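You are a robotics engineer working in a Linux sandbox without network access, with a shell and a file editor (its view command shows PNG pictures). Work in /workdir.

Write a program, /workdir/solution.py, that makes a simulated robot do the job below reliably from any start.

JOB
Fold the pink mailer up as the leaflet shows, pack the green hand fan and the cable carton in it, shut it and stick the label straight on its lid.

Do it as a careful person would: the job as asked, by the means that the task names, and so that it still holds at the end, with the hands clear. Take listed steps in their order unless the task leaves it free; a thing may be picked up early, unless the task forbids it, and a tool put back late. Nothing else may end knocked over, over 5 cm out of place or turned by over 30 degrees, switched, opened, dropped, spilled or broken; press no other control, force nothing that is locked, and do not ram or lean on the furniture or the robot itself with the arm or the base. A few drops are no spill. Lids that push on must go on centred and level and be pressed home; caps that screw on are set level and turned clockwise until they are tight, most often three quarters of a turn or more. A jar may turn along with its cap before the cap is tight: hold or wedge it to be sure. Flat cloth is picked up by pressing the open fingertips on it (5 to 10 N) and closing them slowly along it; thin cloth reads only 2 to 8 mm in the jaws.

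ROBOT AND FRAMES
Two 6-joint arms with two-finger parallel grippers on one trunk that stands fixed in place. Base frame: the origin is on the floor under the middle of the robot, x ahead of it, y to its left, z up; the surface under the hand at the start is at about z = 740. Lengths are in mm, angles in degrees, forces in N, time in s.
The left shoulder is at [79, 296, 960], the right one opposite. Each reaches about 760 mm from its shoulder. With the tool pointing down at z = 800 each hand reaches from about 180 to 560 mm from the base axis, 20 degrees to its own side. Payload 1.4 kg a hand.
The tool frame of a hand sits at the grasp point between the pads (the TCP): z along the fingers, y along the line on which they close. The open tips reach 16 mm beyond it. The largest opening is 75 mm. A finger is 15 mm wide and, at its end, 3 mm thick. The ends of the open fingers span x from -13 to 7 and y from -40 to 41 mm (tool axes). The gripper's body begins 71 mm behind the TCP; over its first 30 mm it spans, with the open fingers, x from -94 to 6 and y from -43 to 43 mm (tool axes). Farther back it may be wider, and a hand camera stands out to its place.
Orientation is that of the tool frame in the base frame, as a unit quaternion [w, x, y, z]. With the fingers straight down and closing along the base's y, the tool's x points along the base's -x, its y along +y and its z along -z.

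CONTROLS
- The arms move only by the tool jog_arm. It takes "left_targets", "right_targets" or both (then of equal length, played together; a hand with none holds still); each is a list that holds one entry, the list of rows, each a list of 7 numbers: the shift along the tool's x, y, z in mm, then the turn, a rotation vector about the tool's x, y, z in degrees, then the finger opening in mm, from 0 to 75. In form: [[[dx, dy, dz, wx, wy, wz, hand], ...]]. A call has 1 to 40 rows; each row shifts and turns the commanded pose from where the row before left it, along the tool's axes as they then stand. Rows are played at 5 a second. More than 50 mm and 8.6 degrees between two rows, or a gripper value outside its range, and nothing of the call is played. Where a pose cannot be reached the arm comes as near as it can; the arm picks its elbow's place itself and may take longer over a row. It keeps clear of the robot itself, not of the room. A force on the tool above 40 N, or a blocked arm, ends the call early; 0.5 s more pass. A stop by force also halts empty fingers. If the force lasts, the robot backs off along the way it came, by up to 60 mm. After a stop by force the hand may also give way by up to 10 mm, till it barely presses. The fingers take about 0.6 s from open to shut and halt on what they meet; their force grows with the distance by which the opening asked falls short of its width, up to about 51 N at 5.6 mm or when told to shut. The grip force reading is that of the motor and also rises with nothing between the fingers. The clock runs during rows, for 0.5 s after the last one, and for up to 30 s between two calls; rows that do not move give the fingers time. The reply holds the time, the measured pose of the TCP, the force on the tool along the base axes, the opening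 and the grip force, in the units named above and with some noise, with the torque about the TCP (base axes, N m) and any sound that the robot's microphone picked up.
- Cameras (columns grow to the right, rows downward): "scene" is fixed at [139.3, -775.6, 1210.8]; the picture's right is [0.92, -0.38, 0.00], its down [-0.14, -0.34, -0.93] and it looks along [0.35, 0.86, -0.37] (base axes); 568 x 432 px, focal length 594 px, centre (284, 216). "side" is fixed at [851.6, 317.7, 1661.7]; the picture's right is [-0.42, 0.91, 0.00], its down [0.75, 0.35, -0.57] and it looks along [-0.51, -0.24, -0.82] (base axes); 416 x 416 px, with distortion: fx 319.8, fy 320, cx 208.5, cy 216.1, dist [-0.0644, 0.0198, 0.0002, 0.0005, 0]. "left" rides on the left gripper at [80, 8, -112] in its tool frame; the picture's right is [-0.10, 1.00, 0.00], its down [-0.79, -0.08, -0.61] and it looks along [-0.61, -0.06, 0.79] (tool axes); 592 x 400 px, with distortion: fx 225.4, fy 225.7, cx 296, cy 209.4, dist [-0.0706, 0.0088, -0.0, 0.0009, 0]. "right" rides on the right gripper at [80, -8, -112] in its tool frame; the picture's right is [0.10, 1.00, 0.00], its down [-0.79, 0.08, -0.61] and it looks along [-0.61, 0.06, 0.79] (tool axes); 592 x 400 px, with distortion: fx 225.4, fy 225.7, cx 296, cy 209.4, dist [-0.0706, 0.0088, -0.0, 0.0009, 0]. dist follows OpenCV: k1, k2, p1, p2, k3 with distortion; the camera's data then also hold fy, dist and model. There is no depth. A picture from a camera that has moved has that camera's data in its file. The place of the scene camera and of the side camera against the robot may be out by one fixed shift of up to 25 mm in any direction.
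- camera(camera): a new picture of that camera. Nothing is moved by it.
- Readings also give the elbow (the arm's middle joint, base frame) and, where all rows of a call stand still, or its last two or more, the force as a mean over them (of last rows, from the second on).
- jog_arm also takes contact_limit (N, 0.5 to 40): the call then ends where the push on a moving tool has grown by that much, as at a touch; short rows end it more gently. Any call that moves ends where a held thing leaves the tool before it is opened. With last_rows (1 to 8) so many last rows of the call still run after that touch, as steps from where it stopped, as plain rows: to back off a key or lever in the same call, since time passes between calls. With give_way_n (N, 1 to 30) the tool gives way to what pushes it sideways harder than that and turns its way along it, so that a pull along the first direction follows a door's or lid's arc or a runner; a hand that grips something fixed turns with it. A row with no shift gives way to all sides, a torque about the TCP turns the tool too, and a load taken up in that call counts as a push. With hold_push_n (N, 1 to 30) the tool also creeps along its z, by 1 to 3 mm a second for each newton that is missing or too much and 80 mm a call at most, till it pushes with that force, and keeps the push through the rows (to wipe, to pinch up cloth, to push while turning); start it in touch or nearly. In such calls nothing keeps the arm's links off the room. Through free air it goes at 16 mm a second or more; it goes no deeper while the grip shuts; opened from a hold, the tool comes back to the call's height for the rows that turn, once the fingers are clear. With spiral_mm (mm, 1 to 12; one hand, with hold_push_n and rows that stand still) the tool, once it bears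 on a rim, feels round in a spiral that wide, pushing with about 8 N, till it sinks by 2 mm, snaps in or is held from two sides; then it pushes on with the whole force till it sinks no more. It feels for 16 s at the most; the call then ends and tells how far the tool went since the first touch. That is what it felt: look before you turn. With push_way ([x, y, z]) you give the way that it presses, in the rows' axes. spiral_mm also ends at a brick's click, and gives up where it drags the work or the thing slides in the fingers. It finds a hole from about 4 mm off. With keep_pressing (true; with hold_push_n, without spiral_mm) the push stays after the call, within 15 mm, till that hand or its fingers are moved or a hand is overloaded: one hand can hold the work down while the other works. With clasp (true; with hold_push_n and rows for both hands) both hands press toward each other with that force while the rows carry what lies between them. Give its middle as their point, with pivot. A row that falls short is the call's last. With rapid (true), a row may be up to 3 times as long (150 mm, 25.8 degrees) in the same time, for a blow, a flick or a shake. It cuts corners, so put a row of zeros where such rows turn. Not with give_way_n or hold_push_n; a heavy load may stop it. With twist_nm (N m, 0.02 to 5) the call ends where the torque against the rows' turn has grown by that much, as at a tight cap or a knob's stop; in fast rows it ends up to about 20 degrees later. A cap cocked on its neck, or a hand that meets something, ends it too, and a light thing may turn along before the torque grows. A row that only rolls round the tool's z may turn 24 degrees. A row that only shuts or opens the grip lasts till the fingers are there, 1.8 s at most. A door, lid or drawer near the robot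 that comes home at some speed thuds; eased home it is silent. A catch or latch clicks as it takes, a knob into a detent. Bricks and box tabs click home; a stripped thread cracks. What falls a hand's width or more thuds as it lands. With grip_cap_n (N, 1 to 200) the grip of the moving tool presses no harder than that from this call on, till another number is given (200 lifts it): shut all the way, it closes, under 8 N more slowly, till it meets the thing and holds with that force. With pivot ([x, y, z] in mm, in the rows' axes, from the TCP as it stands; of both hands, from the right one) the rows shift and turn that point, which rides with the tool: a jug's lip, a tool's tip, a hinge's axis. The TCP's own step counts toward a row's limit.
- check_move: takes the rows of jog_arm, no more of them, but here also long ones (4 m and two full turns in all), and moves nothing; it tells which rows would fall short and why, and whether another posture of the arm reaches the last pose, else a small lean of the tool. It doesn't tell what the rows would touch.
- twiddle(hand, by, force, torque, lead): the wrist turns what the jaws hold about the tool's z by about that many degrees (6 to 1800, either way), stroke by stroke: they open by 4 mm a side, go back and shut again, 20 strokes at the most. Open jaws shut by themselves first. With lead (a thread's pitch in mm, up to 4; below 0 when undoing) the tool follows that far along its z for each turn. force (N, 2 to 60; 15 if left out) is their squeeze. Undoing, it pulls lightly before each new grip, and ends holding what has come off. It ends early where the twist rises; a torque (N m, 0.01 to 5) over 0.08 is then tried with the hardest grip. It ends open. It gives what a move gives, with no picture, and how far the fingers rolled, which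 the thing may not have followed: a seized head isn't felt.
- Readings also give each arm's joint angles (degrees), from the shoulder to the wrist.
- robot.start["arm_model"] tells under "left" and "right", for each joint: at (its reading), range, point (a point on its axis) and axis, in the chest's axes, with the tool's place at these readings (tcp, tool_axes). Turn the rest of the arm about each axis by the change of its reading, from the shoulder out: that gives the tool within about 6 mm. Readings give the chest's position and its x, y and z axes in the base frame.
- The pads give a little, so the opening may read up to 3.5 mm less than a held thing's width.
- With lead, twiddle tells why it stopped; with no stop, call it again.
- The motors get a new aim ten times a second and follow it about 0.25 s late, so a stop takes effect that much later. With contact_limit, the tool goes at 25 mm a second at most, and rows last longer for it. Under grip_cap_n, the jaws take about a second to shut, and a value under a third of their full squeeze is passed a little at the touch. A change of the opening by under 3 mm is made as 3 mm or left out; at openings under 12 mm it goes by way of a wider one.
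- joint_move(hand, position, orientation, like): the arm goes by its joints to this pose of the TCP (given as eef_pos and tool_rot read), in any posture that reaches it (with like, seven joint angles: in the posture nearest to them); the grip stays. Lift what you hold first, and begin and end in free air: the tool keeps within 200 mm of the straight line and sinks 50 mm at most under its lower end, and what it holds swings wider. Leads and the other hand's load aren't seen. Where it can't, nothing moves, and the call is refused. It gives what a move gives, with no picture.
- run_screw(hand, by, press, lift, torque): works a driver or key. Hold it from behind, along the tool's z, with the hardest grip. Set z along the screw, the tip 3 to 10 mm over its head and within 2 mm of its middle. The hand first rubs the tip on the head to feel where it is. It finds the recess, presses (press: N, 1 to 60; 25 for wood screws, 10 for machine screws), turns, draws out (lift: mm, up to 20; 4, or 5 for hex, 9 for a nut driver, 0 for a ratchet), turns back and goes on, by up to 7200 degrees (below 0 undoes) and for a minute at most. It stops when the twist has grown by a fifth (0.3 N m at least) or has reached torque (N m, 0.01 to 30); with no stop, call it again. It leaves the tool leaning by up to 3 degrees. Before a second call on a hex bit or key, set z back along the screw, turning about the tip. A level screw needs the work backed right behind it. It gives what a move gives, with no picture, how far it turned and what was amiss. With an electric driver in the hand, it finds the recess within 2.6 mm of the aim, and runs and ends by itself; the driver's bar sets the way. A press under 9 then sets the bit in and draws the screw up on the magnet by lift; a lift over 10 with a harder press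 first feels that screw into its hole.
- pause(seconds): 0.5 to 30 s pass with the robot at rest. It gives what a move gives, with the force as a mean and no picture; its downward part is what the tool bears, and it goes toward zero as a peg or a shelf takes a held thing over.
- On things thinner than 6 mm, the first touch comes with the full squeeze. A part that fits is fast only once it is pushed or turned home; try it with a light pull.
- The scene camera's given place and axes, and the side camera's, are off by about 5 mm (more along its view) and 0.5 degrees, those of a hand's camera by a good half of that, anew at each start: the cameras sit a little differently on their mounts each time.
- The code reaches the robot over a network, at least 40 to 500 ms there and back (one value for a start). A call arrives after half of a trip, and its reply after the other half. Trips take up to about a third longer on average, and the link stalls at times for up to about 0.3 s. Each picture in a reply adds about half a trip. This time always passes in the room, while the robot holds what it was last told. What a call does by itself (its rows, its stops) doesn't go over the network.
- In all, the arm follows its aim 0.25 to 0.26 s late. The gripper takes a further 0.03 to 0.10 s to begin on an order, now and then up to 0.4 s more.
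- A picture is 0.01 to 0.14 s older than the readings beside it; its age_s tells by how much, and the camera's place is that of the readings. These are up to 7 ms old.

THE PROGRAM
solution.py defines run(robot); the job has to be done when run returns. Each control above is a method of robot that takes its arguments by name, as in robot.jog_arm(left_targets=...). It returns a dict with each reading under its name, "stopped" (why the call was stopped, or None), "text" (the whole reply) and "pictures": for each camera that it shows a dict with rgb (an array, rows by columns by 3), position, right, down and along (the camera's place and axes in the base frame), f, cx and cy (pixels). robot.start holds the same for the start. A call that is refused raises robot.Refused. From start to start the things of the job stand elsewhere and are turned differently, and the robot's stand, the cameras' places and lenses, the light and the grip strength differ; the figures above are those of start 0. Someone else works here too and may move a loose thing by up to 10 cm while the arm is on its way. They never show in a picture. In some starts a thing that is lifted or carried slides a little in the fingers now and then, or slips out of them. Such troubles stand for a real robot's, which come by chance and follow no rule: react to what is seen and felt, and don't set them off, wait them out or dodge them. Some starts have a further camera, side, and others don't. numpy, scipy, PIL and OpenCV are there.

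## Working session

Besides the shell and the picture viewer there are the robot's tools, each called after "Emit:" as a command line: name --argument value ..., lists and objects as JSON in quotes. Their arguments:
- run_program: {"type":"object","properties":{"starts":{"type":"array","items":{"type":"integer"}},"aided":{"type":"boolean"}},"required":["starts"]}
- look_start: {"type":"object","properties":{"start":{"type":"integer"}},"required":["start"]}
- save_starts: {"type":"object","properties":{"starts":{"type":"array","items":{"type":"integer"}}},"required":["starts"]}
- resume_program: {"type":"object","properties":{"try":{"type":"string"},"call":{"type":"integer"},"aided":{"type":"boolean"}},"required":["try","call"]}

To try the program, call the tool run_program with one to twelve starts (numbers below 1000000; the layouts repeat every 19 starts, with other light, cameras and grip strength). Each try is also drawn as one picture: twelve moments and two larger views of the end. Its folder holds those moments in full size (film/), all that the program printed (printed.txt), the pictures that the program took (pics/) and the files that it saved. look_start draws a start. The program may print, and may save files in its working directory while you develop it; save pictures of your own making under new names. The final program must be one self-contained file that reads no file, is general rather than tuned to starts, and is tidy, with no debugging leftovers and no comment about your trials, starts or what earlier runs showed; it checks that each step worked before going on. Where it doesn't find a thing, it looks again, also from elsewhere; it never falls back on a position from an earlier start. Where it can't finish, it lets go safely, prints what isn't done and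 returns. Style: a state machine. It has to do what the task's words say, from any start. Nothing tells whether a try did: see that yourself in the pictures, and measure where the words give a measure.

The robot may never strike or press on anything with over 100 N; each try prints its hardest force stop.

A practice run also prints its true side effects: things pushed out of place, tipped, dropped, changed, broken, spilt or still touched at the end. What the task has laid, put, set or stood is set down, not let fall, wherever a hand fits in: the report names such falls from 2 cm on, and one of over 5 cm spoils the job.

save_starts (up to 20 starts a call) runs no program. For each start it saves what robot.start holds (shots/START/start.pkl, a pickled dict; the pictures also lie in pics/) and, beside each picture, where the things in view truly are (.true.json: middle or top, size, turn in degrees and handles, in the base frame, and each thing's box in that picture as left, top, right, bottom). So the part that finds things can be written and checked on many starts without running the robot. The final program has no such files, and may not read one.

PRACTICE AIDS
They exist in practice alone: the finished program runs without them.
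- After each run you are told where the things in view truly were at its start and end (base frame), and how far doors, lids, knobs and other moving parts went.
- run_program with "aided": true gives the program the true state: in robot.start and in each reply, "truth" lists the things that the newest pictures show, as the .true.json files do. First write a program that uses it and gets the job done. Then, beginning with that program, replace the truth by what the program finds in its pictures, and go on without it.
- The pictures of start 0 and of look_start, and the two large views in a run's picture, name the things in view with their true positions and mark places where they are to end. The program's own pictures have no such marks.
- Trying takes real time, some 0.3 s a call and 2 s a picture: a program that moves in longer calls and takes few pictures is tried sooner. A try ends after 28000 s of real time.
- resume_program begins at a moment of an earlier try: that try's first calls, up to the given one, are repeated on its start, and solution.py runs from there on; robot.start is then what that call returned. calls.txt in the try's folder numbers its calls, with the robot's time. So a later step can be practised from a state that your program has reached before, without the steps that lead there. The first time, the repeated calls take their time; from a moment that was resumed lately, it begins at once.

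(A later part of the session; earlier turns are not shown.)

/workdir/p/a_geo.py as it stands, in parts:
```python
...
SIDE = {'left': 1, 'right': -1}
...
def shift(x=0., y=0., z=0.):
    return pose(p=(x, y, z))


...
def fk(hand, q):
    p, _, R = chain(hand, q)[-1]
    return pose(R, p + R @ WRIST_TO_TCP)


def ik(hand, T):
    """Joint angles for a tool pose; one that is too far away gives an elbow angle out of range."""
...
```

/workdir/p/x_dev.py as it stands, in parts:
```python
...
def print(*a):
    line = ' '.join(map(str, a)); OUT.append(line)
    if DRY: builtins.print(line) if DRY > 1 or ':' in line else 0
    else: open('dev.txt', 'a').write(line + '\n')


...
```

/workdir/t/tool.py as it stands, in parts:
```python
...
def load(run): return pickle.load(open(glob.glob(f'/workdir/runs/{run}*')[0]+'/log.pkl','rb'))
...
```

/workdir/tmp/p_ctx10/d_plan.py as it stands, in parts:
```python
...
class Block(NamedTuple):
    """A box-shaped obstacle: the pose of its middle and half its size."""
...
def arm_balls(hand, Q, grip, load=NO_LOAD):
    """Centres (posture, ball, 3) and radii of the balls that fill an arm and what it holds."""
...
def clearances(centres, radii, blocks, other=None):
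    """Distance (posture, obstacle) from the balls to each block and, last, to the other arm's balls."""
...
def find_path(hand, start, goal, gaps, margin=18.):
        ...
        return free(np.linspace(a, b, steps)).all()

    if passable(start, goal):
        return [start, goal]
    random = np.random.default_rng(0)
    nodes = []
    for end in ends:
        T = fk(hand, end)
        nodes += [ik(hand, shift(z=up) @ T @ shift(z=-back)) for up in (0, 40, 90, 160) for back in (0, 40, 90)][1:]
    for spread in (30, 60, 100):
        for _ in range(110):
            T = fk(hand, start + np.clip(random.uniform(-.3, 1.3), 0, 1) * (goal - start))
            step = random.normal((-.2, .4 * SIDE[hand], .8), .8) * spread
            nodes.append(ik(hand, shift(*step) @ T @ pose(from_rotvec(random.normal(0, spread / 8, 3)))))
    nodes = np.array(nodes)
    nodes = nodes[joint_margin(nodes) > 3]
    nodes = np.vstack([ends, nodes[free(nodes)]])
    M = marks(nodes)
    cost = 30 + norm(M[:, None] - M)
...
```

```bash
cd /workdir; cat p/c0_see.py p/c1_track.py
```

```text
# ---------------------------------------------------------------- pictures

TABLE_COLOUR = np.array([46., 90, 74])


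class View:
    """A picture sorted by colour, with the readings of the hand that took it."""

    def __init__(self, name, pic, reply):
        self.name, self.pic = name, pic
        self.reading = read_pose(reply, name) if name in HANDS else None
        self.width = reply.get(name + '_width')
        rgb = pic['rgb'].astype(np.float32)
        self.pinkness, self.light = rgb[..., 0] - rgb[..., 1], rgb.mean(2)
        smooth = cv2.blur(rgb, (3, 3))
        r, g, b = smooth.transpose(2, 0, 1)
        glaring = (r > 248) & (r - g > 13) & (b - g > 3)
        self.redness = np.maximum((r - g) / (r + g + 20), np.where(glaring, .1, -1))
        pink = (self.redness > .055) & (b > .86 * g)
        green = (g > 1.35 * r) & (g > b) & (b > 1.2 * r) & (g > 35)
        if green.mean() > .02:
            r, g, b = (smooth * TABLE_COLOUR / np.median(smooth[green], 0)).transpose(2, 0, 1)
        self.pink = pink & (r > 70)
        green = (g > 1.17 * r + 2) & ~pink
        self.fan = green & (g > 1.17 * b) & (b < 1.2 * r) & (g > 55)
        self.teal = green & (b > .94 * g) & (b < 1.15 * g) & (g > 1.6 * r) & (g > 60)
        self.table = green & (b < .94 * g) & ~self.fan
        self.white = (np.minimum(r, b) > 105) & ~green & ~pink
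        self.dim = ~(green | self.pink | self.white)

    def evidence(self, thing):
        """How much each pixel speaks for the thing or against it; what may be the robot does so less."""
        own = {'mailer': self.pink, 'fan': self.fan, 'carton': self.white | self.teal, 'label': self.white}[thing]
        return np.select([own, self.dim, self.white], [1, 0, -.5], -1).astype(np.float32)


def camera_pose(pic):
    U, _, V = np.linalg.svd(np.array([pic['right'], pic['down'], pic['along']]).T)
    return pose(U @ V, pic['position'])


def project(pic, points):
    """Pixels of points given in the camera's frame."""
    z = np.maximum(points[..., 2], 1e-3)
    x, y = np.clip(points[..., 0] / z, -2.2, 2.2), np.clip(points[..., 1] / z, -2.2, 2.2)
    if 'dist' in pic:
        k1, k2, p1, p2, k3 = pic['dist']
        r2 = x * x + y * y
        f = 1 + k1 * r2 + k2 * r2 ** 2 + k3 * r2 ** 3
        x, y = x * f + 2 * p1 * x * y + p2 * (r2 + 2 * x * x), y * f + p1 * (r2 + 2 * y * y) + 2 * p2 * x * y
    return np.stack([pic['f'] * x + pic['cx'], pic.get('fy', pic['f']) * y + pic['cy']], -1)


def at_pixels(image, pixels, outside=0.):
    return map_coordinates(image.astype(np.float32, copy=False), [pixels[..., 1], pixels[..., 0]], order=1, cval=outside)


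def silhouette(pic, shapes, convex=False):
    """Mask of polygons, or of the hulls of point sets, given in the camera's frame."""
    mask = np.zeros(pic['rgb'].shape[:2], np.uint8)
    corners = np.int32(project(pic, np.vstack(shapes)) * 8)
    for shape, outline in zip(shapes, np.split(corners, np.cumsum([len(s) for s in shapes]))):
        if shape[:, 2].max() > 10:
            cv2.fillPoly(mask, [cv2.convexHull(outline) if convex else outline], 1, shift=3)
    return mask


def overlap(evidence, mask):
    return cv2.mean(evidence, mask)[0] * cv2.countNonZero(mask)


def climb(score, x, steps, halvings):
    """Pattern search for the greatest score."""
    x, steps = np.array(x, float), np.array(steps, float)
    best = score(x)
    for _ in range(halvings):
        better = True
        while better:
            better = False
            for step in np.vstack([np.diag(steps), -np.diag(steps)]):
                value = score(x + step)
                if value > best:
                    x, best, better = x + step, value, True
        steps /= 2
    return x, best


def edge_search(image, pixels, normals, radius):
    """Strongest fall of the image along each normal: its place and its size."""
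    steps = np.arange(-radius - 3, radius + 3.1, .25)
    values = at_pixels(image, pixels[:, None] + steps[None, :, None] * normals[:, None], np.nan)
    fall = np.nan_to_num(values[:, :-8] - values[:, 8:])
    best = (fall * (1 - .3 * np.abs(steps[4:-4]) / radius))[:, 8:-8].argmax(1) + 8
    rows = np.arange(len(best))
    near = best[:, None] + np.arange(-5, 6)
    weight = np.maximum(fall[rows[:, None], near] - .4 * fall[rows, best][:, None], 0) + 1e-9
    offset = (steps[4:-4][near] * weight).sum(1) / weight.sum(1)
    return pixels + offset[:, None] * normals, fall[rows, best]


def image_normals(pic, points, tangents, outward=None):
    """Pixels of points on edges, and the edges' normals in the picture."""
    pixels = project(pic, points)
    normals = unit((project(pic, points + tangents) - pixels)[:, ::-1] * [1, -1])
    if outward is not None:
        normals *= np.sign(((project(pic, points + outward) - pixels) * normals).sum(1))[:, None]
    return pixels, normals


# ---------------------------------------------------------------- maps of the table

CELL = 4.
GRID = np.stack(np.meshgrid(np.arange(-100, 1100, CELL), np.arange(-760, 760, CELL), indexing='ij'), -1)


def cells_of(points):
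    return np.clip(np.rint((points[..., :2] - GRID[0, 0]) / CELL).astype(int), 0, np.array(GRID.shape[:2]) - 1)


def from_above(pic, camera, image, height):
    """What an image shows of a level plane, and how well each cell is seen."""
    points = apply(inv(camera), np.dstack([GRID, np.full(GRID.shape[:2], TABLE + height)]))
    pixels = project(pic, points).astype(np.float32)
    maps = [cv2.remap(m.astype(np.float32), pixels[..., 0], pixels[..., 1], cv2.INTER_LINEAR)
            for m in (image, np.ones_like(image))]
    sharpness = pic['f'] ** 2 * (camera[2, 3] - TABLE - height) / norm(points) ** 3
    return maps[0], maps[1] * np.minimum(sharpness, 1) * (points[..., 2] > 30)


def match_shape(votes, outlines, yaws, ring=0.):
    """x, y and yaw where the outlines gather the most votes and a ring about them the fewest; and their share."""
    half = int((max(norm(o).max() for o in outlines) + ring) / CELL) + 2
    found = []
    for yaw in yaws:
        shape = np.zeros((2 * half + 1,) * 2, np.uint8)
        for outline in outlines:
            corners = (outline @ rot('z', yaw)[:2, :2].T)[:, ::-1] / CELL + half
            cv2.fillPoly(shape, [np.int32(corners * 16)], 1, shift=4)
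        away = cv2.distanceTransform(1 - shape, cv2.DIST_L2, 3) * CELL
        around = (away > ring / 2) & (away < ring)
        kernel = shape / shape.sum() - around / max(around.sum(), 1)
        match = cv2.filter2D(votes.astype(np.float32), -1, kernel, borderType=cv2.BORDER_CONSTANT)
        i = np.unravel_index(match.argmax(), match.shape)
        found.append((match[i], *GRID[i], yaw))
    return np.array(max(found)[1:]), max(found)[0]

# ---------------------------------------------------------------- tracking

def outline_samples():
    """Points along every panel's outline: place, outward normal, panel number, whether on a fold."""
    samples = []
    for number, (name, panel) in enumerate(PANELS.items()):
        edges = np.roll(panel.outline, -1, 0) - panel.outline
        sense = np.sign((panel.outline[:, 0] * edges[:, 1] - panel.outline[:, 1] * edges[:, 0]).sum())
        for k, (corner, edge) in enumerate(zip(panel.outline, edges)):
            length = norm(edge)
            if length > 6 and not (name.endswith('inner') and k in (3, 7)):
                normal = [*unit([edge[1], -edge[0]]) * sense, 0]
                samples += [([*corner + t * edge, CARD / 2], normal, number, k in panel.folds)
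                            for t in np.linspace(3 / length, 1 - 3 / length, max(1, int(length / 4.5)))]
    return [np.array(column) for column in zip(*samples)]


def dense(outline, z):
    """A polygon with corners every 25 mm, so that it can bend in a picture."""
    sides = [np.linspace(a, b, int(norm(b - a) / 25) + 1, endpoint=False) for a, b in zip(outline, np.roll(outline, -1, 0))]
    return np.insert(np.vstack(sides), 2, z, 1)


EDGE_POINTS, EDGE_NORMALS, EDGE_PANELS, EDGE_IS_FOLD = outline_samples()
PANEL_SHAPES = [dense(panel.outline, CARD / 2) for panel in PANELS.values()]
MOVED_BY = {hinge: np.array([hinge in lineage(name) for name in PANELS]) for hinge in HINGES}
FINGER_OUTLINE = np.array([[-45.1, 0, -41.2], [-10.3, 0, 10.1], [6.8, 0, 13.2], [6.8, 2.25, 13.2],
                           [7.2, 6.65, -13.7], [7.8, 23.1, -55]])


def finger_samples(width):
    """Points and tangents on the fingers' outline as the hand camera sees it."""
    points, tangents = [], []
    for s in (1, -1):
        for k, parts in ((0, np.linspace(.35, .9, 6 * (width > 20))), (2, [.5, .5]),
                         (3, np.linspace(.12, .85, 7)), (4, np.linspace(.08, .85, 12))):
            edge = FINGER_OUTLINE[k + 1] - FINGER_OUTLINE[k]
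            points += [(FINGER_OUTLINE[k] + t * edge + [0, width / 2, 0]) * [1, s, 1] for t in parts]
            tangents += [unit(edge) * [s, 1, s]] * len(parts)
    return np.array(points), np.array(tangents)


def twist(A, B):
    D = B @ inv(A)
    return np.r_[cv2.Rodrigues(D[:3, :3])[0].ravel(), D[:3, 3]]


def wrenches(pic, camera, points, normals):
    """How a twist of the points moves their pixels along the normals."""
    pixels = project(pic, apply(inv(camera), points))
    g = np.stack([((project(pic, apply(inv(camera), points + .1 * e)) - pixels) * normals).sum(1) / .1
                  for e in np.eye(3)], 1)
    return np.c_[np.cross(points, g), g]


def mailer_mask(pic, camera, poses):
    to_camera = inv(camera)
    return silhouette(pic, [apply(to_camera @ T, shape) for T, shape in zip(poses.values(), PANEL_SHAPES)])


def hidden(eye, points, poses):
    """Which points lie behind a panel."""
    behind = np.zeros(len(points), bool)
    for name, T in poses.items():
        a, b = apply(inv(T), eye), apply(inv(T), points)
        t = (a[2] - CARD / 2) / (a[2] - b[:, 2] + 1e-9)
        crossing = (t > 0) & ((1 - t) * norm(b - a) > 4)
        behind[crossing] |= inside(PANELS[name].outline, (a + t[:, None] * (b - a))[crossing, :2])
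    return behind


def mailer_edges(view, camera, poses, radius):
    """The edges of the pink faces that should show: their samples, points, normals and misses; and how many were due."""
    T = np.array(list(poses.values()))[EDGE_PANELS]
    points = np.einsum('nij,nj->ni', T[:, :3, :3], EDGE_POINTS) + T[:, :3, 3]
    outward, up = np.einsum('nij,nj->ni', T[:, :3, :3], EDGE_NORMALS), T[:, :3, 2]
    sight = unit(camera[:3, 3] - points)
    facing = (sight * up).sum(1)
    points += up * np.sign(facing)[:, None] * CARD / 2
    seen, R = apply(inv(camera), points), camera[:3, :3]
    pixels, normals = image_normals(view.pic, seen, np.cross(outward, up) @ R, outward @ R)
    shown = (seen[:, 2] > 20) & (np.abs(facing) > .12) & (at_pixels(view.dim, pixels - 4 * normals, 1) < .5)
    shown[shown] = ~hidden(camera[:3, 3], (points - 2 * outward)[shown], poses)
    cut_width = CARD * (sight * outward).sum(1) * view.pic['f'] / norm(seen) * ~EDGE_IS_FOLD
    beyond = pixels + normals * (3 + np.maximum(cut_width, 0))[:, None]
    outermost = at_pixels(mailer_mask(view.pic, camera, poses), beyond, 1) < .5
    due = shown & outermost & (at_pixels(view.dim, beyond + normals, 1) < .5)
    found, fall = edge_search(view.pinkness, pixels, normals, radius)
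    before, after = (at_pixels(view.redness, found + d * normals) for d in (-2.5, 2))
    clear = (at_pixels(view.dim, found + 3.5 * normals, 1) < .5) & (after < .04)
    cut = (cut_width > 1.5) & (radius < 6) & (after < .75 * before)
    good = shown & (fall > 14) & (before > .06) & np.where(outermost, clear, cut)
    misses = ((pixels - found) * normals).sum(1)
    agreeing = (due & good & (np.abs(misses) < 2.5)).sum()
    return good, points[good], normals[good], misses[good], (agreeing, due.sum())


def finger_edges(view, mount, radius):
    """Points, normals and misses of the fingers' outline, where it shows against the mailer."""
    points, tangents = finger_samples(view.width)
    pixels, normals = image_normals(view.pic, apply(inv(mount), points), tangents @ mount[:3, :3])
    found, fall = edge_search(-view.light, pixels, normals, min(radius, 8))
    good = (fall > 30) & (at_pixels(view.pinkness, found + 2.5 * normals) > 18)
    return points[good], normals[good], ((pixels - found) * normals).sum(1)[good]


class Tracker:
    """A Kalman filter over the errors of the arms and the cameras, the mailer's pose and its folds."""
    ERRORS = {'left': slice(0, 21), 'right': slice(21, 42), 'scene': slice(42, 48), 'side': slice(48, 54)}
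    BOX = slice(54, 57)
    FOLDS = slice(57, 57 + len(HINGES))

    def __init__(self, start):
        self.x = np.zeros(self.FOLDS.stop)
        spread = np.full(len(self.x), 1e-3)
        for name, part in self.ERRORS.items():
            if name in HANDS:
                self.x[part][17:] = .04, .1, .6, 1.05
                spread[part] = (1.5, 1.5, 1.5, 3, 3, 2.5,  # joint offsets
                                .25, .25, .25, 2, 2, 4,  # camera mount
                                8, 8, 4, .7, .7,  # shift and tilt of the arm's foot
                                .04, .06, .25, .3)  # sag per N m
            else:
                spread[part] = .5, .5, .5, 14, 14, 14
        self.P = np.diag(spread ** 2)
        self.locked = set()
        self.mounts = {h: inv(read_pose(start, h)) @ camera_pose(start['pictures'][h]) for h in HANDS}

    def index(self, hinge):
        return self.FOLDS.start + HINGES.index(hinge)

    def loosen(self, i, spread, value):
        self.P[i, :] = self.P[:, i] = 0
        self.x[i], self.P[i, i] = value, spread ** 2

    def place(self, place, spread):
        for i, value in enumerate(place):
            self.loosen(self.BOX.start + i, spread / (4 if i == 2 else 1), value)

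    def expect(self, hinge, angle, spread=6.):
        self.loosen(self.index(hinge), spread, angle)

    def doubt(self, hinge):
        return self.P[self.index(hinge), self.index(hinge)] ** .5

    def lock(self, angles):
        """These folds are now held fast by others."""
        for hinge, angle in angles.items():
            self.expect(hinge, angle, 1)
        self.locked |= set(angles)

    def drift(self):
        """The mailer may have slid a little, and what stands off the table may have given way."""
        spread = np.zeros(len(self.x))
        spread[self.BOX] = 2.5, 2.5, .8
        for name, T in panel_poses(EYE, self.angles()).items():
            if name != 'base' and name not in self.locked:
                spread[self.index(name)] = 1.2 if apply(T, dense(PANELS[name].outline, 0))[:, 2].max() > 8 else .15
        self.P += np.diag(spread ** 2)

    def box(self, x=None):
        return on_table(*(self.x if x is None else x)[self.BOX])

    def angles(self, x=None):
        return dict(zip(HINGES, (self.x if x is None else x)[self.FOLDS]))

    def poses(self, x=None):
        return panel_poses(self.box(x), self.angles(x))

    @staticmethod
    def foot(hand, errors):
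        R = from_rotvec([*errors[15:17], 0])
        return pose(R, shoulder(hand) - R @ shoulder(hand) + errors[12:15])

    def true_pose(self, hand, reading, x=None):
        errors = (self.x if x is None else x)[self.ERRORS[hand]]
        q = ik(hand, reading)
        return self.foot(hand, errors) @ fk(hand, q + errors[:6] + np.r_[0, errors[17:], 0] * gravity_torque(hand, q))

    def command(self, hand, T):
        """The reading at which the tool is truly at T."""
        errors = self.x[self.ERRORS[hand]]
        q = ik(hand, inv(self.foot(hand, errors)) @ T) - errors[:6]
        sag = np.r_[0, errors[17:], 0]
        return fk(hand, q - sag * gravity_torque(hand, q - sag * gravity_torque(hand, q)))

    def mount(self, hand, x):
        errors = x[self.ERRORS[hand]]
        return self.mounts[hand] @ pose(from_rotvec(errors[6:9]), errors[9:12])

    def camera(self, view, x=None, jitter=np.zeros(6)):
        x = self.x if x is None else x
        if view.name in HANDS:
            T, mount = self.true_pose(view.name, view.reading, x), self.mount(view.name, x)
        else:
            T, mount, jitter = camera_pose(view.pic), EYE, jitter + x[self.ERRORS[view.name]]
        return pose(from_rotvec(jitter[:3]) @ T[:3, :3], T[:3, 3] + jitter[3:]) @ mount

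    def from_above(self, views, image, height):
        """What the views together show of a level plane; image(view) is what each one shows."""
        maps, weights = zip(*(from_above(v.pic, self.camera(v), image(v), height) for v in views))
        return (np.array(maps) * weights).sum(0) / (np.sum(weights, 0) + .03)

    def scorer(self, views, thing, near):
        """A function that tells how well, in square mm or so, the masks that it is given cover the thing."""
        sights = [(v.pic, self.camera(v), v.evidence(thing)) for v in views]
        scales = [np.clip(norm(C[:3, 3] - near[:3, 3]) / pic['f'], .7, 1.5) ** 2 for pic, C, _ in sights]
        return lambda mask: sum(s * overlap(e, mask(pic, C)) for s, (pic, C, e) in zip(scales, sights))

    def cover(self, views):
        score = self.scorer(views, 'mailer', self.box())

        def covered(x):
            poses = self.poses(x)
            return score(lambda pic, camera: mailer_mask(pic, camera, poses))
        return covered

    def scan(self, views, hinge, low, high):
        """Try a range of angles of a fold, in case it is far from where it was expected."""
        covered, i = self.cover(views), self.index(hinge)
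        turns = [0, *np.arange(low, high, 3.) - self.x[i]]
        scores = [covered(self.x + turn * (np.arange(len(self.x)) == i)) - 20 * abs(turn) for turn in turns]
        self.x[i] += turns[np.argmax(scores)]
        return self.x[i]

    def search(self, views, reach):
        """The place where the mailer covers the most pink, so far around where it was."""
        covered = self.cover(views)

        def placed(place):
            return covered(np.r_[self.x[:self.BOX.start], place, self.x[self.FOLDS]])
        steps = np.arange(-reach, reach + 1, 40)
        seeds = sorted((self.x[self.BOX] + [x, y, 0] for x in steps for y in steps), key=placed)[-2:]
        return max((climb(placed, seed, (16, 16, 6), 4) for seed in seeds), key=lambda found: found[1])[0]

    def update(self, view, seed=None):
        """Fit the state to a picture's edges, if they agree; returns how many points do, and how many should."""
        n = len(self.x)
        information = np.zeros((n + 6, n + 6))
        information[:n, :n] = np.linalg.inv(self.P)
        information[n:, n:] = np.diag(np.array([.12, .12, .12, .7, .7, .5]) ** -2)
        prior = np.r_[self.x, np.zeros(6)]
        z = prior if seed is None else np.r_[prior[:self.BOX.start], seed, prior[self.BOX.stop:]]

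        def camera(z):
            return self.camera(view, z, z[n:])

        def twists(f, indices):
            J, T = np.zeros((6, n + 6)), f(z)
            for i in indices:
                J[:, i] = twist(T, f(z + .01 * (np.arange(n + 6) == i))) / .01
            return J

        own = np.arange(n)[self.ERRORS[view.name]]
        by_camera = twists(camera, np.r_[own, n:n + 6])
        for radius in (12, 8, 5, 3, 3):
            poses = self.poses(z)
            good, points, normals, misses, (agreeing, due) = mailer_edges(view, camera(z), poses, radius)
            W = wrenches(view.pic, camera(z), points, normals)
            J = W @ (twists(self.box, np.arange(n)[self.BOX]) - by_camera)
            for hinge in HINGES:
                axis = poses[hinge][:3, :3] @ PANELS[hinge].axis
                turn = np.radians(np.r_[axis, np.cross(apply(poses[hinge], PANELS[hinge].hinge), axis)])
                J[:, self.index(hinge)] = W @ turn * MOVED_BY[hinge][EDGE_PANELS[good]]
            sigma = max(1., radius / 4) * (1 + EDGE_IS_FOLD[good])
            if view.name in HANDS:
                mount = self.mount(view.name, z)
                points, normals, off = finger_edges(view, mount, radius)
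                by_mount = twists(lambda z: self.mount(view.name, z), own[6:12])
                J = np.r_[J, -wrenches(view.pic, mount, points, normals) @ by_mount]
                misses, sigma = np.r_[misses, off], np.r_[sigma, np.full(len(off), max(.6, radius / 4))]
            step = np.zeros(n + 6)
            for _ in range(4):
                weight = 1 / (sigma ** 2 + (misses + J @ step) ** 2)
                hessian = J.T @ (J * weight[:, None]) + information
                step = -np.linalg.solve(hessian, J.T @ (misses * weight) + information @ (z - prior))
            z = z + step
        if agreeing >= .6 * due:
            self.x, self.P = z[:n], np.linalg.inv(hessian)[:n, :n]
        return np.array([agreeing, due])
```

```bash
cd /workdir; cat t/o22.py; cat t/dry.py; ls tmp/fail*; cat t/tool.py | head -80
```

```text
from data import *
import time
for f in sorted(glob.glob('/workdir/tmp/fail*.pkl')):
    h,a,b,grip,load_,bl,other=pickle.load(open(f,'rb')); bl=[Block(*x) for x in bl]
    gaps=lambda Q:clearances(*arm_balls(h,Q,grip,load_),bl,other)
    print(f,a,b,fk(h,a)[:3,3],fk(h,b)[:3,3],len(load_)); G=gaps(np.array([a,b]))
    print([[(i,round(v)) for i,v in enumerate(g) if v<18] for g in G])
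    t=time.time()
    try: print(len(find_path(h,a,b,gaps)),time.time()-t)
    except Trouble as e: print(e,time.time()-t)
"usage: dry.py layouts [verbose]; kinematic run of the whole job with true places"
import sys,pickle,os,builtins
sys.path.insert(0,'/workdir/t'); import data as T, numpy as np, time
g={'__name__':'sol'}; exec(compile(open('/workdir/solution.py').read(),'solution.py','exec'),g); g['DRY']=2 if len(sys.argv)>2 else 1; g['RESUME']=False; g['STOP']=os.environ.get('STOP'); g['TRIES']=1; worst={}
class Fake:
    Refused=KeyboardInterrupt
    def __init__(s,n): s.start=T.start(n); s.start.pop('truth',0); s.t=0; s.last={}; s.w={}
    def __getattr__(s,k):
        def call(**kw):
            j=s.job; r=dict(s.start,stopped=None,text='time: 0',truth=[]); s.t+=.5+.2*max([len(v[0]) for a,v in kw.items() if a.endswith('targets')],default=0); r['time_s']=s.t
            for h in T.HANDS:
                A=s.last.get(h,j.arms.aim[h]); r[h+'_eef_pos']=A[:3,3]; r[h+'_tool_rot']=np.roll(T.Rotation.from_matrix(A[:3,:3]).as_quat(),1); r[h+'_width']=max(j.arms.grip[h],s.w.get(h,2.5))
            j.arms.clicks+=2
            return r
        return call
D=g['Dev']; J=g['Job']; init=D.__init__
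def init2(s,r): fake.job=s; init(s,r)
D.__init__=init2
follow=g['Arms'].follow; travel=g['Arms'].travel; true={}
def follow2(s,ways,*a,**k):
    f=sys._getframe(1)
    while f.f_code.co_name in('do','follow2'): f=f.f_back
    name=f.f_code.co_name; j=fake.job; w=worst.setdefault(name,dict(lim=(99,),hand=(99,),plate=(99,),goods=(99,),feeder=(99,)))
    for i in range(min(map(len,ways.values()))):
        for h in ways: true[h]=(ways[h][i].pose,ways[h][i].grip)
        B={h:T.arm_balls(h,T.ik(h,true.get(h,(s.where(h),))[0]),true.get(h,(0,s.grip[h]))[1]) for h in T.HANDS}
        w['hand']=min(w['hand'],(T.clearances(*B['left'],[],B['right']).min(),))
        for h in ways:
            q=T.ik(h,s.aim_for(h,ways[h][i])); w['lim']=min(w['lim'],(T.joint_margin(q),h[0],str(q.round())))
            w['plate']=min(w['plate'],(T.clearances(*T.arm_balls(h,q,ways[h][i].grip),T.FURNITURE[1:]).min(),h[0]))
            gaps=T.clearances(*B[h],j.surroundings()[5:])[0]
            if name not in('peel_label',): w['feeder']=min(w['feeder'],(gaps[0],h[0]))
            if name not in('pick','pull','put') and len(gaps)>1: w['goods']=min(w['goods'],(gaps[1:].min(),h[0]))
    for h in ways: fake.last[h]=s.tracker.command(h,ways[h][-1].pose)
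    follow(s,ways,*a,**k)
def travel2(s,h,w,*a,**k):
    fake.last.pop(h,0); true.pop(h,0); t=time.time()
    try: travel(s,h,w,*a,**k)
    except g['Trouble']:
        pickle.dump((h,T.ik(h,s.where(h)),T.ik(h,w.pose),max(w.grip,s.grip[h]),s.load[h],[tuple(b) for b in a[0]],s.balls(T.OTHER[h])),open(f'/workdir/tmp/fail{N}.pkl','wb')); raise
    if time.time()-t>8: print('slow plan %.0f s'%(time.time()-t),sys._getframe(2).f_code.co_name)
g['Arms'].follow=follow2; g['Arms'].travel=travel2
D.look=D.find_mailer=D.sight=D.recover=lambda s,*a,**k:None; D.views=lambda s,*a:[]
def check(s,h,e):
    for k,v in e.items(): s.tracker.expect(k,v)
D.check=check
pick=J.pick
def pick2(s,name,grasp): fake.w['left']=g['GOODS'][name].width; pick(s,name,grasp); fake.w['left']=2.5
J.pick=pick2
D.locate=lambda s,n,*a:T.shift(x=-125)@s.things[n]
g['fit_label']=lambda p,c,guess:(guess,60)
def survey(s):
    t=s.tracker; tr=T.truth(N); b=tr['pink mailer']; t.place([*b['centre'][:2],T.wrap(b['yaw']+90)],3); at=lambda k,a,z=0:T.on_table(*tr[k]['centre'][:2],tr[k]['yaw']+a,z)
    views=[g['View'](k,p,fake.start) for k,p in fake.start['pictures'].items()]
    for w in [g['LOOKOUTS'][0],*g['CLOSE_LOOKS'],g['LOOKOUTS'][1]]:
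        for h in sorted(T.HANDS,key=lambda h:-T.SIDE[h]*s.arms.reading(h)[1,3]): s.arms.travel(h,g['sided'](h,w),s.surroundings())
    s.things={'fan':at('green hand fan',90),'carton':at('cable carton',0)}; s.feeder=at('label',90,75); s.plan_work(views); return 'clear_table'
J.survey=survey
for N in eval('[%s]'%sys.argv[1]):
    fake=Fake(N); worst.clear(); true.clear(); g['OUT'].clear(); print('---',N); j=g['run'](fake)
    print(' ',*[l for l in g['OUT'] if l.startswith(('park','edge','grip'))])
    for t,w in worst.items():
        bad=[f"{k} {v[0]:.0f} {' '.join(v[1:])}" for k,v in w.items() if v[0]<dict(lim=3,hand=8,plate=14,goods=6,feeder=8)[k]]
        if bad: print('  ',t,'; '.join(bad))
tmp/fail1.pkl
tmp/fail12.pkl
tmp/fail16.pkl
tmp/fail5.pkl
import glob,pickle,sys,os
for _f in sorted(glob.glob('/workdir/p/[a-w]*_*.py')): exec(compile(open(_f).read(),_f,'exec'))
from scipy.spatial import cKDTree, ConvexHull
np.set_printoptions(suppress=True, precision=1, linewidth=200)
SHORT = {h: (h[0].upper() + {'front ear': 'fe', 'back ear': 'be'}.get(h.split(' ', 1)[1], h.split()[-1][:3]) if ' ' in h else h) for h in HINGES}
LONG = {v: k for k, v in SHORT.items()}
def A(base=FLAT,**kw):
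    a=dict(base)
    for k,v in kw.items():
        for n in HINGES:
            if SHORT[n]==k or SHORT[n][1:]==k and ' ' in n: a[n]=v
    return a
def hullpts(V,step):
    V=np.array(V,float); h=ConvexHull(V); out=[]
    for s in h.simplices:
        a,b,c=V[s]; n=int(np.ceil(max(norm(b-a),norm(c-a),norm(c-b))/step))
        out+=[a+(b-a)*i/n+(c-a)*j/n for i in range(n+1) for j in range(n+1-i)]
    out=np.array(out); _,k=np.unique(np.round(out/step*1.2),axis=0,return_index=True); return np.r_[V,out[k]]
def boxv(x,y,z): return [(a,b,c) for a in x for b in y for c in z]
def cyl(p,q,r,n=12):
    p,q=np.array(p,float),np.array(q,float); d=unit(q-p); u=unit(np.cross(d,[.3,.5,.81])); v=np.cross(d,u)
    return [e+r*(np.cos(a)*u+np.sin(a)*v) for e in (p,q) for a in np.arange(n)*2*np.pi/n]
FING=[boxv((-8,7),(0,3),(16,))+boxv((-33,7),(0,6.6),(-14,)), boxv((-33,7),(0,6.6),(-14,))+boxv((-68,7),(0,18),(-42,)), boxv((-68,7),(0,18),(-42,))+boxv((-95,7),(0,25),(-52,-60))]
PARTS={'rail':(5,boxv((-95,7),(-46,46),(-57,-82))),'barrel':(5,cyl((-44,0,-82),(-44,0,-195),29)),'boom':(5,boxv((-15,80),(-5,5),(-116,-126))),'cam':(5,[np.array(v)@rot('y',38)+[87,0,-121] for v in boxv((-12,12),(-20,20),(-12,12))]),
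 'yawm':(3,cyl((-35,0,74.4),(-97,0,74.4),30)),'pitch':(3,cyl((0,-35,0),(0,35,0),32)+boxv((-60,-30),(-25,25),(60,))),'fore':(2,cyl((-60,0,40),(-60,0,215),36))}
PP={k:hullpts(v,9 if j==5 else 14) for k,(j,v) in PARTS.items()}; FP=[hullpts(v,s) for v,s in zip(FING,(4,6,8))]
def arm_parts(h,T,w,verts=False):
    q=ik(h,T); ch=chain(h,q); Tq=fk(h,q); D=T@inv(Tq); out={}
    for k,(j,v) in PARTS.items(): out[k]=apply(D@(Tq if j==5 else pose(ch[j][2],ch[j][0])),v if verts else PP[k])
    for s in (1,-1):
        for i in range(3): out[f'f{"+" if s>0 else "-"}{i}']=apply(T,(np.array(FING[i] if verts else FP[i])+[0,w/2,0])*[1,s,1])
    return out
def box_dist(P,lo,hi):
    d=np.maximum(np.array(lo)-P,P-np.array(hi)); return norm(np.maximum(d,0))+np.minimum(d.max(1),0)
def seg_dist(P,a,b):
    t=np.clip((P-a)@(b-a)/((b-a)@(b-a)),0,1); return norm(P-a-t[:,None]*(b-a))
def body_gap(h,T,w):
    P=arm_parts(h,T,w); ch=chain(h,ik(h,T)); V=np.vstack([v for k,v in P.items() if k!='fore']); sh=shoulder(h)
    return min(min((box_dist(v,(-200,-450,790),(150,450,850)).min(),k) for k,v in P.items()),(seg_dist(V,sh-[0,0,110],sh).min()-40,'foot'),(seg_dist(V,ch[1][0],ch[2][0]).min()-35,'upper'))
def pair_dist(A,B):
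    kb=list(B); t=cKDTree(np.vstack([B[k] for k in kb])); ib=np.repeat(np.arange(len(kb)),[len(B[k]) for k in kb]); best=(99,'','')
    for k,P in A.items():
        d,i=t.query(P,distance_upper_bound=99); j=d.argmin()
        if d[j]<best[0]: best=(d[j],k,kb[ib[i[j]]])
    return best
def poly_dist(poly,p):
    a=poly[None]; e=np.roll(poly,-1,0)[None]-a; d=p[:,None]-a
    t=np.clip((d*e).sum(2)/(e*e).sum(2),0,1); return norm(d-t[...,None]*e).min(1)*~inside(poly,p)
def panel_clear(parts,B,ang,skip=(),far=30):
    "skip: panels that the fingers may touch"
    ks=[k for k in parts if k!='fore']; P=np.vstack([parts[k] for k in ks]); ib=np.repeat(np.arange(len(ks)),[len(parts[k]) for k in ks]); fin=np.array([k[:2] in('f+','f-') for k in ks])[ib]
    best=(far,'','')
    for n,T in panel_poses(B,ang).items():
        Q=(P-T[:3,3])@T[:3,:3]; po=PANELS[n].outline; m=(np.abs(Q[:,2]-1.5)<best[0]+2)&(Q[:,:2]>po.min(0)-best[0]).all(1)&(Q[:,:2]<po.max(0)+best[0]).all(1)
        if SHORT.get(n,n) in skip: m&=~fin
        if m.any():
            d=np.hypot(poly_dist(po,Q[m,:2]),np.maximum(np.abs(Q[m,2]-1.5)-1.5,0)); i=d.argmin()
            if d[i]<best[0]: best=(d[i],ks[ib[m][i]],SHORT.get(n,n))
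    return best
def check(w,ang,skip=(),xs=(390,),ys=(-100,0,100),other=None):
    "left-hand way in the box frame"
    out={}
    def put(k,v): out[k]=min(out.get(k,v),v)
    for x in xs:
      for i,y in enumerate(ys):
        B=on_table(x,y,0); T=B@w.pose; q=ik('left',T); m=np.minimum(q-JOINT_RANGE[:,0],JOINT_RANGE[:,1]-q); put('lim',(m.min(),f'q{m.argmin()} y{y}'))
        if m.min()<-5: continue
        P=arm_parts('left',T,w.grip)
        put('table',min((V[:,2].min()-740,k) for k,V in P.items() if k[-1]!='0'))
        g=body_gap('left',T,w.grip); put('body',(g[0]-14,g[1]))
        if i in (0,len(ys)-1) and x==xs[0]: put('card',panel_clear(P,B,ang,skip))
        if other is not None and i==len(ys)//2: put('hand',pair_dist(P,arm_parts('right',B@other.mirrored().pose,other.grip)))
    return out
def fmt(o): return '; '.join(f"{k} {v[0]:.0f} {' '.join(v[1:])}" for k,v in o.items() if v[0]<25)
def worst(o): return min(v[0] for v in o.values())
def faces_of(V):
    V=np.array(V,float); return [V[s] for s in ConvexHull(V).simplices]
def scene(B,ang,hands,extra=()):
    F=[(apply(T,np.c_[PANELS[n].outline,np.full(len(PANELS[n].outline),1.5)]),(170,160,245),True) for n,T in panel_poses(B,ang).items()]
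    for h,(T,w) in hands.items():
```

```bash
cd /workdir; cat t/data.py
```

```text
from tool import *
CHAIN=[('030',0,20),('038',21,44),('045',45,71),('048',72,106),('064',107,120),('067',121,146),('076',147,203),('077',204,225),('079',226,275),('083',276,334),('090',335,400)]
def chain_logs():
    out=[]
    for r,a,b in CHAIN:
        for l in load(r):
            if a<=l['n']<=b: l['run']=r; out.append(l)
    return out
def hand_pics(L):
    return [l for l in L if l['call']=='camera' and l['kw']['camera'] in HANDS]
if __name__=='__main__':
    L=chain_logs(); H=hand_pics(L); print(len(H)); ims=[]
    for l in H:
        if l['n']<335 and l['P'] is not None:
            im=l['r']['pictures'][l['kw']['camera']]['rgb'][...,::-1].copy(); cv2.putText(im,str(l['n'])+l['kw']['camera'][0],(4,30),0,1.1,(0,255,255),3); ims.append(cv2.resize(im,None,fx=.33,fy=.33,interpolation=cv2.INTER_AREA))
    print(len(ims)); sheet(ims[:88],8)
import json
def truth(s):
    out={}
    for f in glob.glob(f'/workdir/shots/{s}/pics/*.true.json'):
        d=json.load(open(f))
        for t in (d if isinstance(d,list) else d['things']): out[t['name']]=t
    return out
def start(s): return pickle.load(open(f'/workdir/shots/{s}/start.pkl','rb'))
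def over(v,t,text='',sc=1):
    im=v.pic['rgb'][...,::-1].copy(); C=t.camera(v); good,P,N,m,_=mailer_edges(v,C,t.poses(),3)
    cs,_=cv2.findContours(mailer_mask(v.pic,C,t.poses()),cv2.RETR_LIST,cv2.CHAIN_APPROX_NONE); cv2.drawContours(im,cs,-1,(255,0,0),1)
    for p,e in zip(project(v.pic,apply(inv(C),P)),m): cv2.circle(im,tuple(np.int32(p)),1,(0,255,255) if abs(e)<1.5 else (0,0,255),-1)
    cv2.putText(im,str(text),(4,26),0,.8,(0,255,255),2); return cv2.resize(im,None,fx=sc,fy=sc,interpolation=cv2.INTER_AREA)
def masks(v):
    m=np.zeros_like(v.pic['rgb'])
    for mask,c in ((v.table,(0,70,0)),(v.fan,(0,255,0)),(v.teal,(255,255,0)),(v.white,(255,255,255)),(v.pink,(200,100,255))): m[mask]=c
    return m
```

```bash
cd /workdir/t; python3 o22.py; cat > o23.py <<'E'
from data import *
h,a,b,grip,load_,bl,other=pickle.load(open('/workdir/tmp/fail1.pkl','rb')); bl=[Block(*x) for x in bl]
gaps=lambda Q:clearances(*arm_balls(h,Q,grip,load_),bl,other)
for t in np.linspace(0,1,11):
    q=a+t*(b-a); g=gaps(q[None])[0]; print(fk(h,q)[:3,3],q,[(i,round(v)) for i,v in enumerate(g) if v<18])
E
python3 o23.py
```

```text
/workdir/tmp/fail1.pkl [-18.4  55.1  62.3  62.5  90.   41.6] [ 36.7  17.9 110.2  43.9  96.  -53.7] [495. 414. 811.] [362.5 140.  870.6] 19
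[[], [(10, 16)]]
no free way for the left arm 17.19383478164673
/workdir/tmp/fail12.pkl [ 42.9  23.3  98.9  50.4  96.8 -47.6] [ -1.9  36.9  94.4  31.7 115.1  54.3] [362.5  90.  885.6] [506.  353.1 817.9] 0
[[], [(15, -7)]]
no free way for the left arm 11.05926775932312
/workdir/tmp/fail16.pkl [-11.4  51.1  69.9  59.   90.   48.6] [ 45.   27.4  96.5  49.   97.1 -45.4] [495. 354. 811.] [362.5  70.  870.6] 19
[[], [(10, 16)]]
no free way for the left arm 14.22256851196289
/workdir/tmp/fail5.pkl [-16.6  51.9  68.4  59.7  90.   73.4] [ 48.   32.   89.3  51.9  97.4 -42.4] [510. 390. 811.] [362.5  40.  870.6] 19
[[], [(10, 16)]]
no free way for the left arm 18.193163871765137
[495. 414. 811.] [-18.4  55.1  62.3  62.5  90.   41.6] []
[490.1 376.3 819.5] [-12.9  51.4  67.1  60.7  90.6  32.1] []
[482.2 341.2 827.4] [-7.4 47.7 71.9 58.8 91.2 22.5] []
[471.8 308.8 834.8] [-1.9 44.  76.7 57.  91.8 13. ] [(15, 4)]
[459.5 278.9 841.7] [ 3.6 40.2 81.4 55.1 92.4  3.5] [(14, 14), (15, -7)]
[445.9 251.3 847.9] [ 9.1 36.5 86.2 53.2 93.  -6.1] [(10, -10), (11, 7), (14, -12), (15, -16), (16, 17), (17, 17)]
[431.  225.8 853.6] [ 14.7  32.8  91.   51.4  93.6 -15.6] [(9, 11), (10, -15), (11, -14), (13, 12), (14, -16), (15, -2), (16, 10), (17, 9), (18, 11)]
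[415.3 202.2 858.8] [ 20.2  29.1  95.8  49.5  94.2 -25.1] [(9, 16), (10, -22), (11, -32), (13, 14), (14, -13), (16, 14), (17, 12), (18, 14)]
[398.7 180.1 863.4] [ 25.7  25.3 100.6  47.6  94.8 -34.6] [(10, -20), (11, -16), (14, 11), (16, 18), (17, 16), (18, 18)]
[381.1 159.4 867.3] [ 31.2  21.6 105.4  45.8  95.4 -44.2] [(10, -21), (11, -6)]
[362.5 140.  870.6] [ 36.7  17.9 110.2  43.9  96.  -53.7] [(10, 16)]
```

```bash
cd /workdir; python3 - <<'E'
import re
p='p/d_plan.py'; s=open(p).read()
s=s.replace("""for up in (0, 40, 90, 160) for back in (0, 40, 90)][1:]
""","""for up in (0, 40, 90, 160) for back in (0, 40, 90)][1:]
        nodes += [ik(hand, shift(-x, y * SIDE[hand], up) @ T) for x in (15, 60, 120) for y in (0, 70, 150, 240) for up in (15, 80)]
""")
open(p,'w').write(s)
E
cd t; python3 o22.py
```

```text
/workdir/tmp/fail1.pkl [-18.4  55.1  62.3  62.5  90.   41.6] [ 36.7  17.9 110.2  43.9  96.  -53.7] [495. 414. 811.] [362.5 140.  870.6] 19
[[], [(10, 16)]]
no free way for the left arm 14.370523929595947
/workdir/tmp/fail12.pkl [ 42.9  23.3  98.9  50.4  96.8 -47.6] [ -1.9  36.9  94.4  31.7 115.1  54.3] [362.5  90.  885.6] [506.  353.1 817.9] 0
[[], [(15, -7)]]
no free way for the left arm 11.033449411392212
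/workdir/tmp/fail16.pkl [-11.4  51.1  69.9  59.   90.   48.6] [ 45.   27.4  96.5  49.   97.1 -45.4] [495. 354. 811.] [362.5  70.  870.6] 19
[[], [(10, 16)]]
no free way for the left arm 12.726619243621826
/workdir/tmp/fail5.pkl [-16.6  51.9  68.4  59.7  90.   73.4] [ 48.   32.   89.3  51.9  97.4 -42.4] [510. 390. 811.] [362.5  40.  870.6] 19
[[], [(10, 16)]]
no free way for the left arm 15.412191390991211
```

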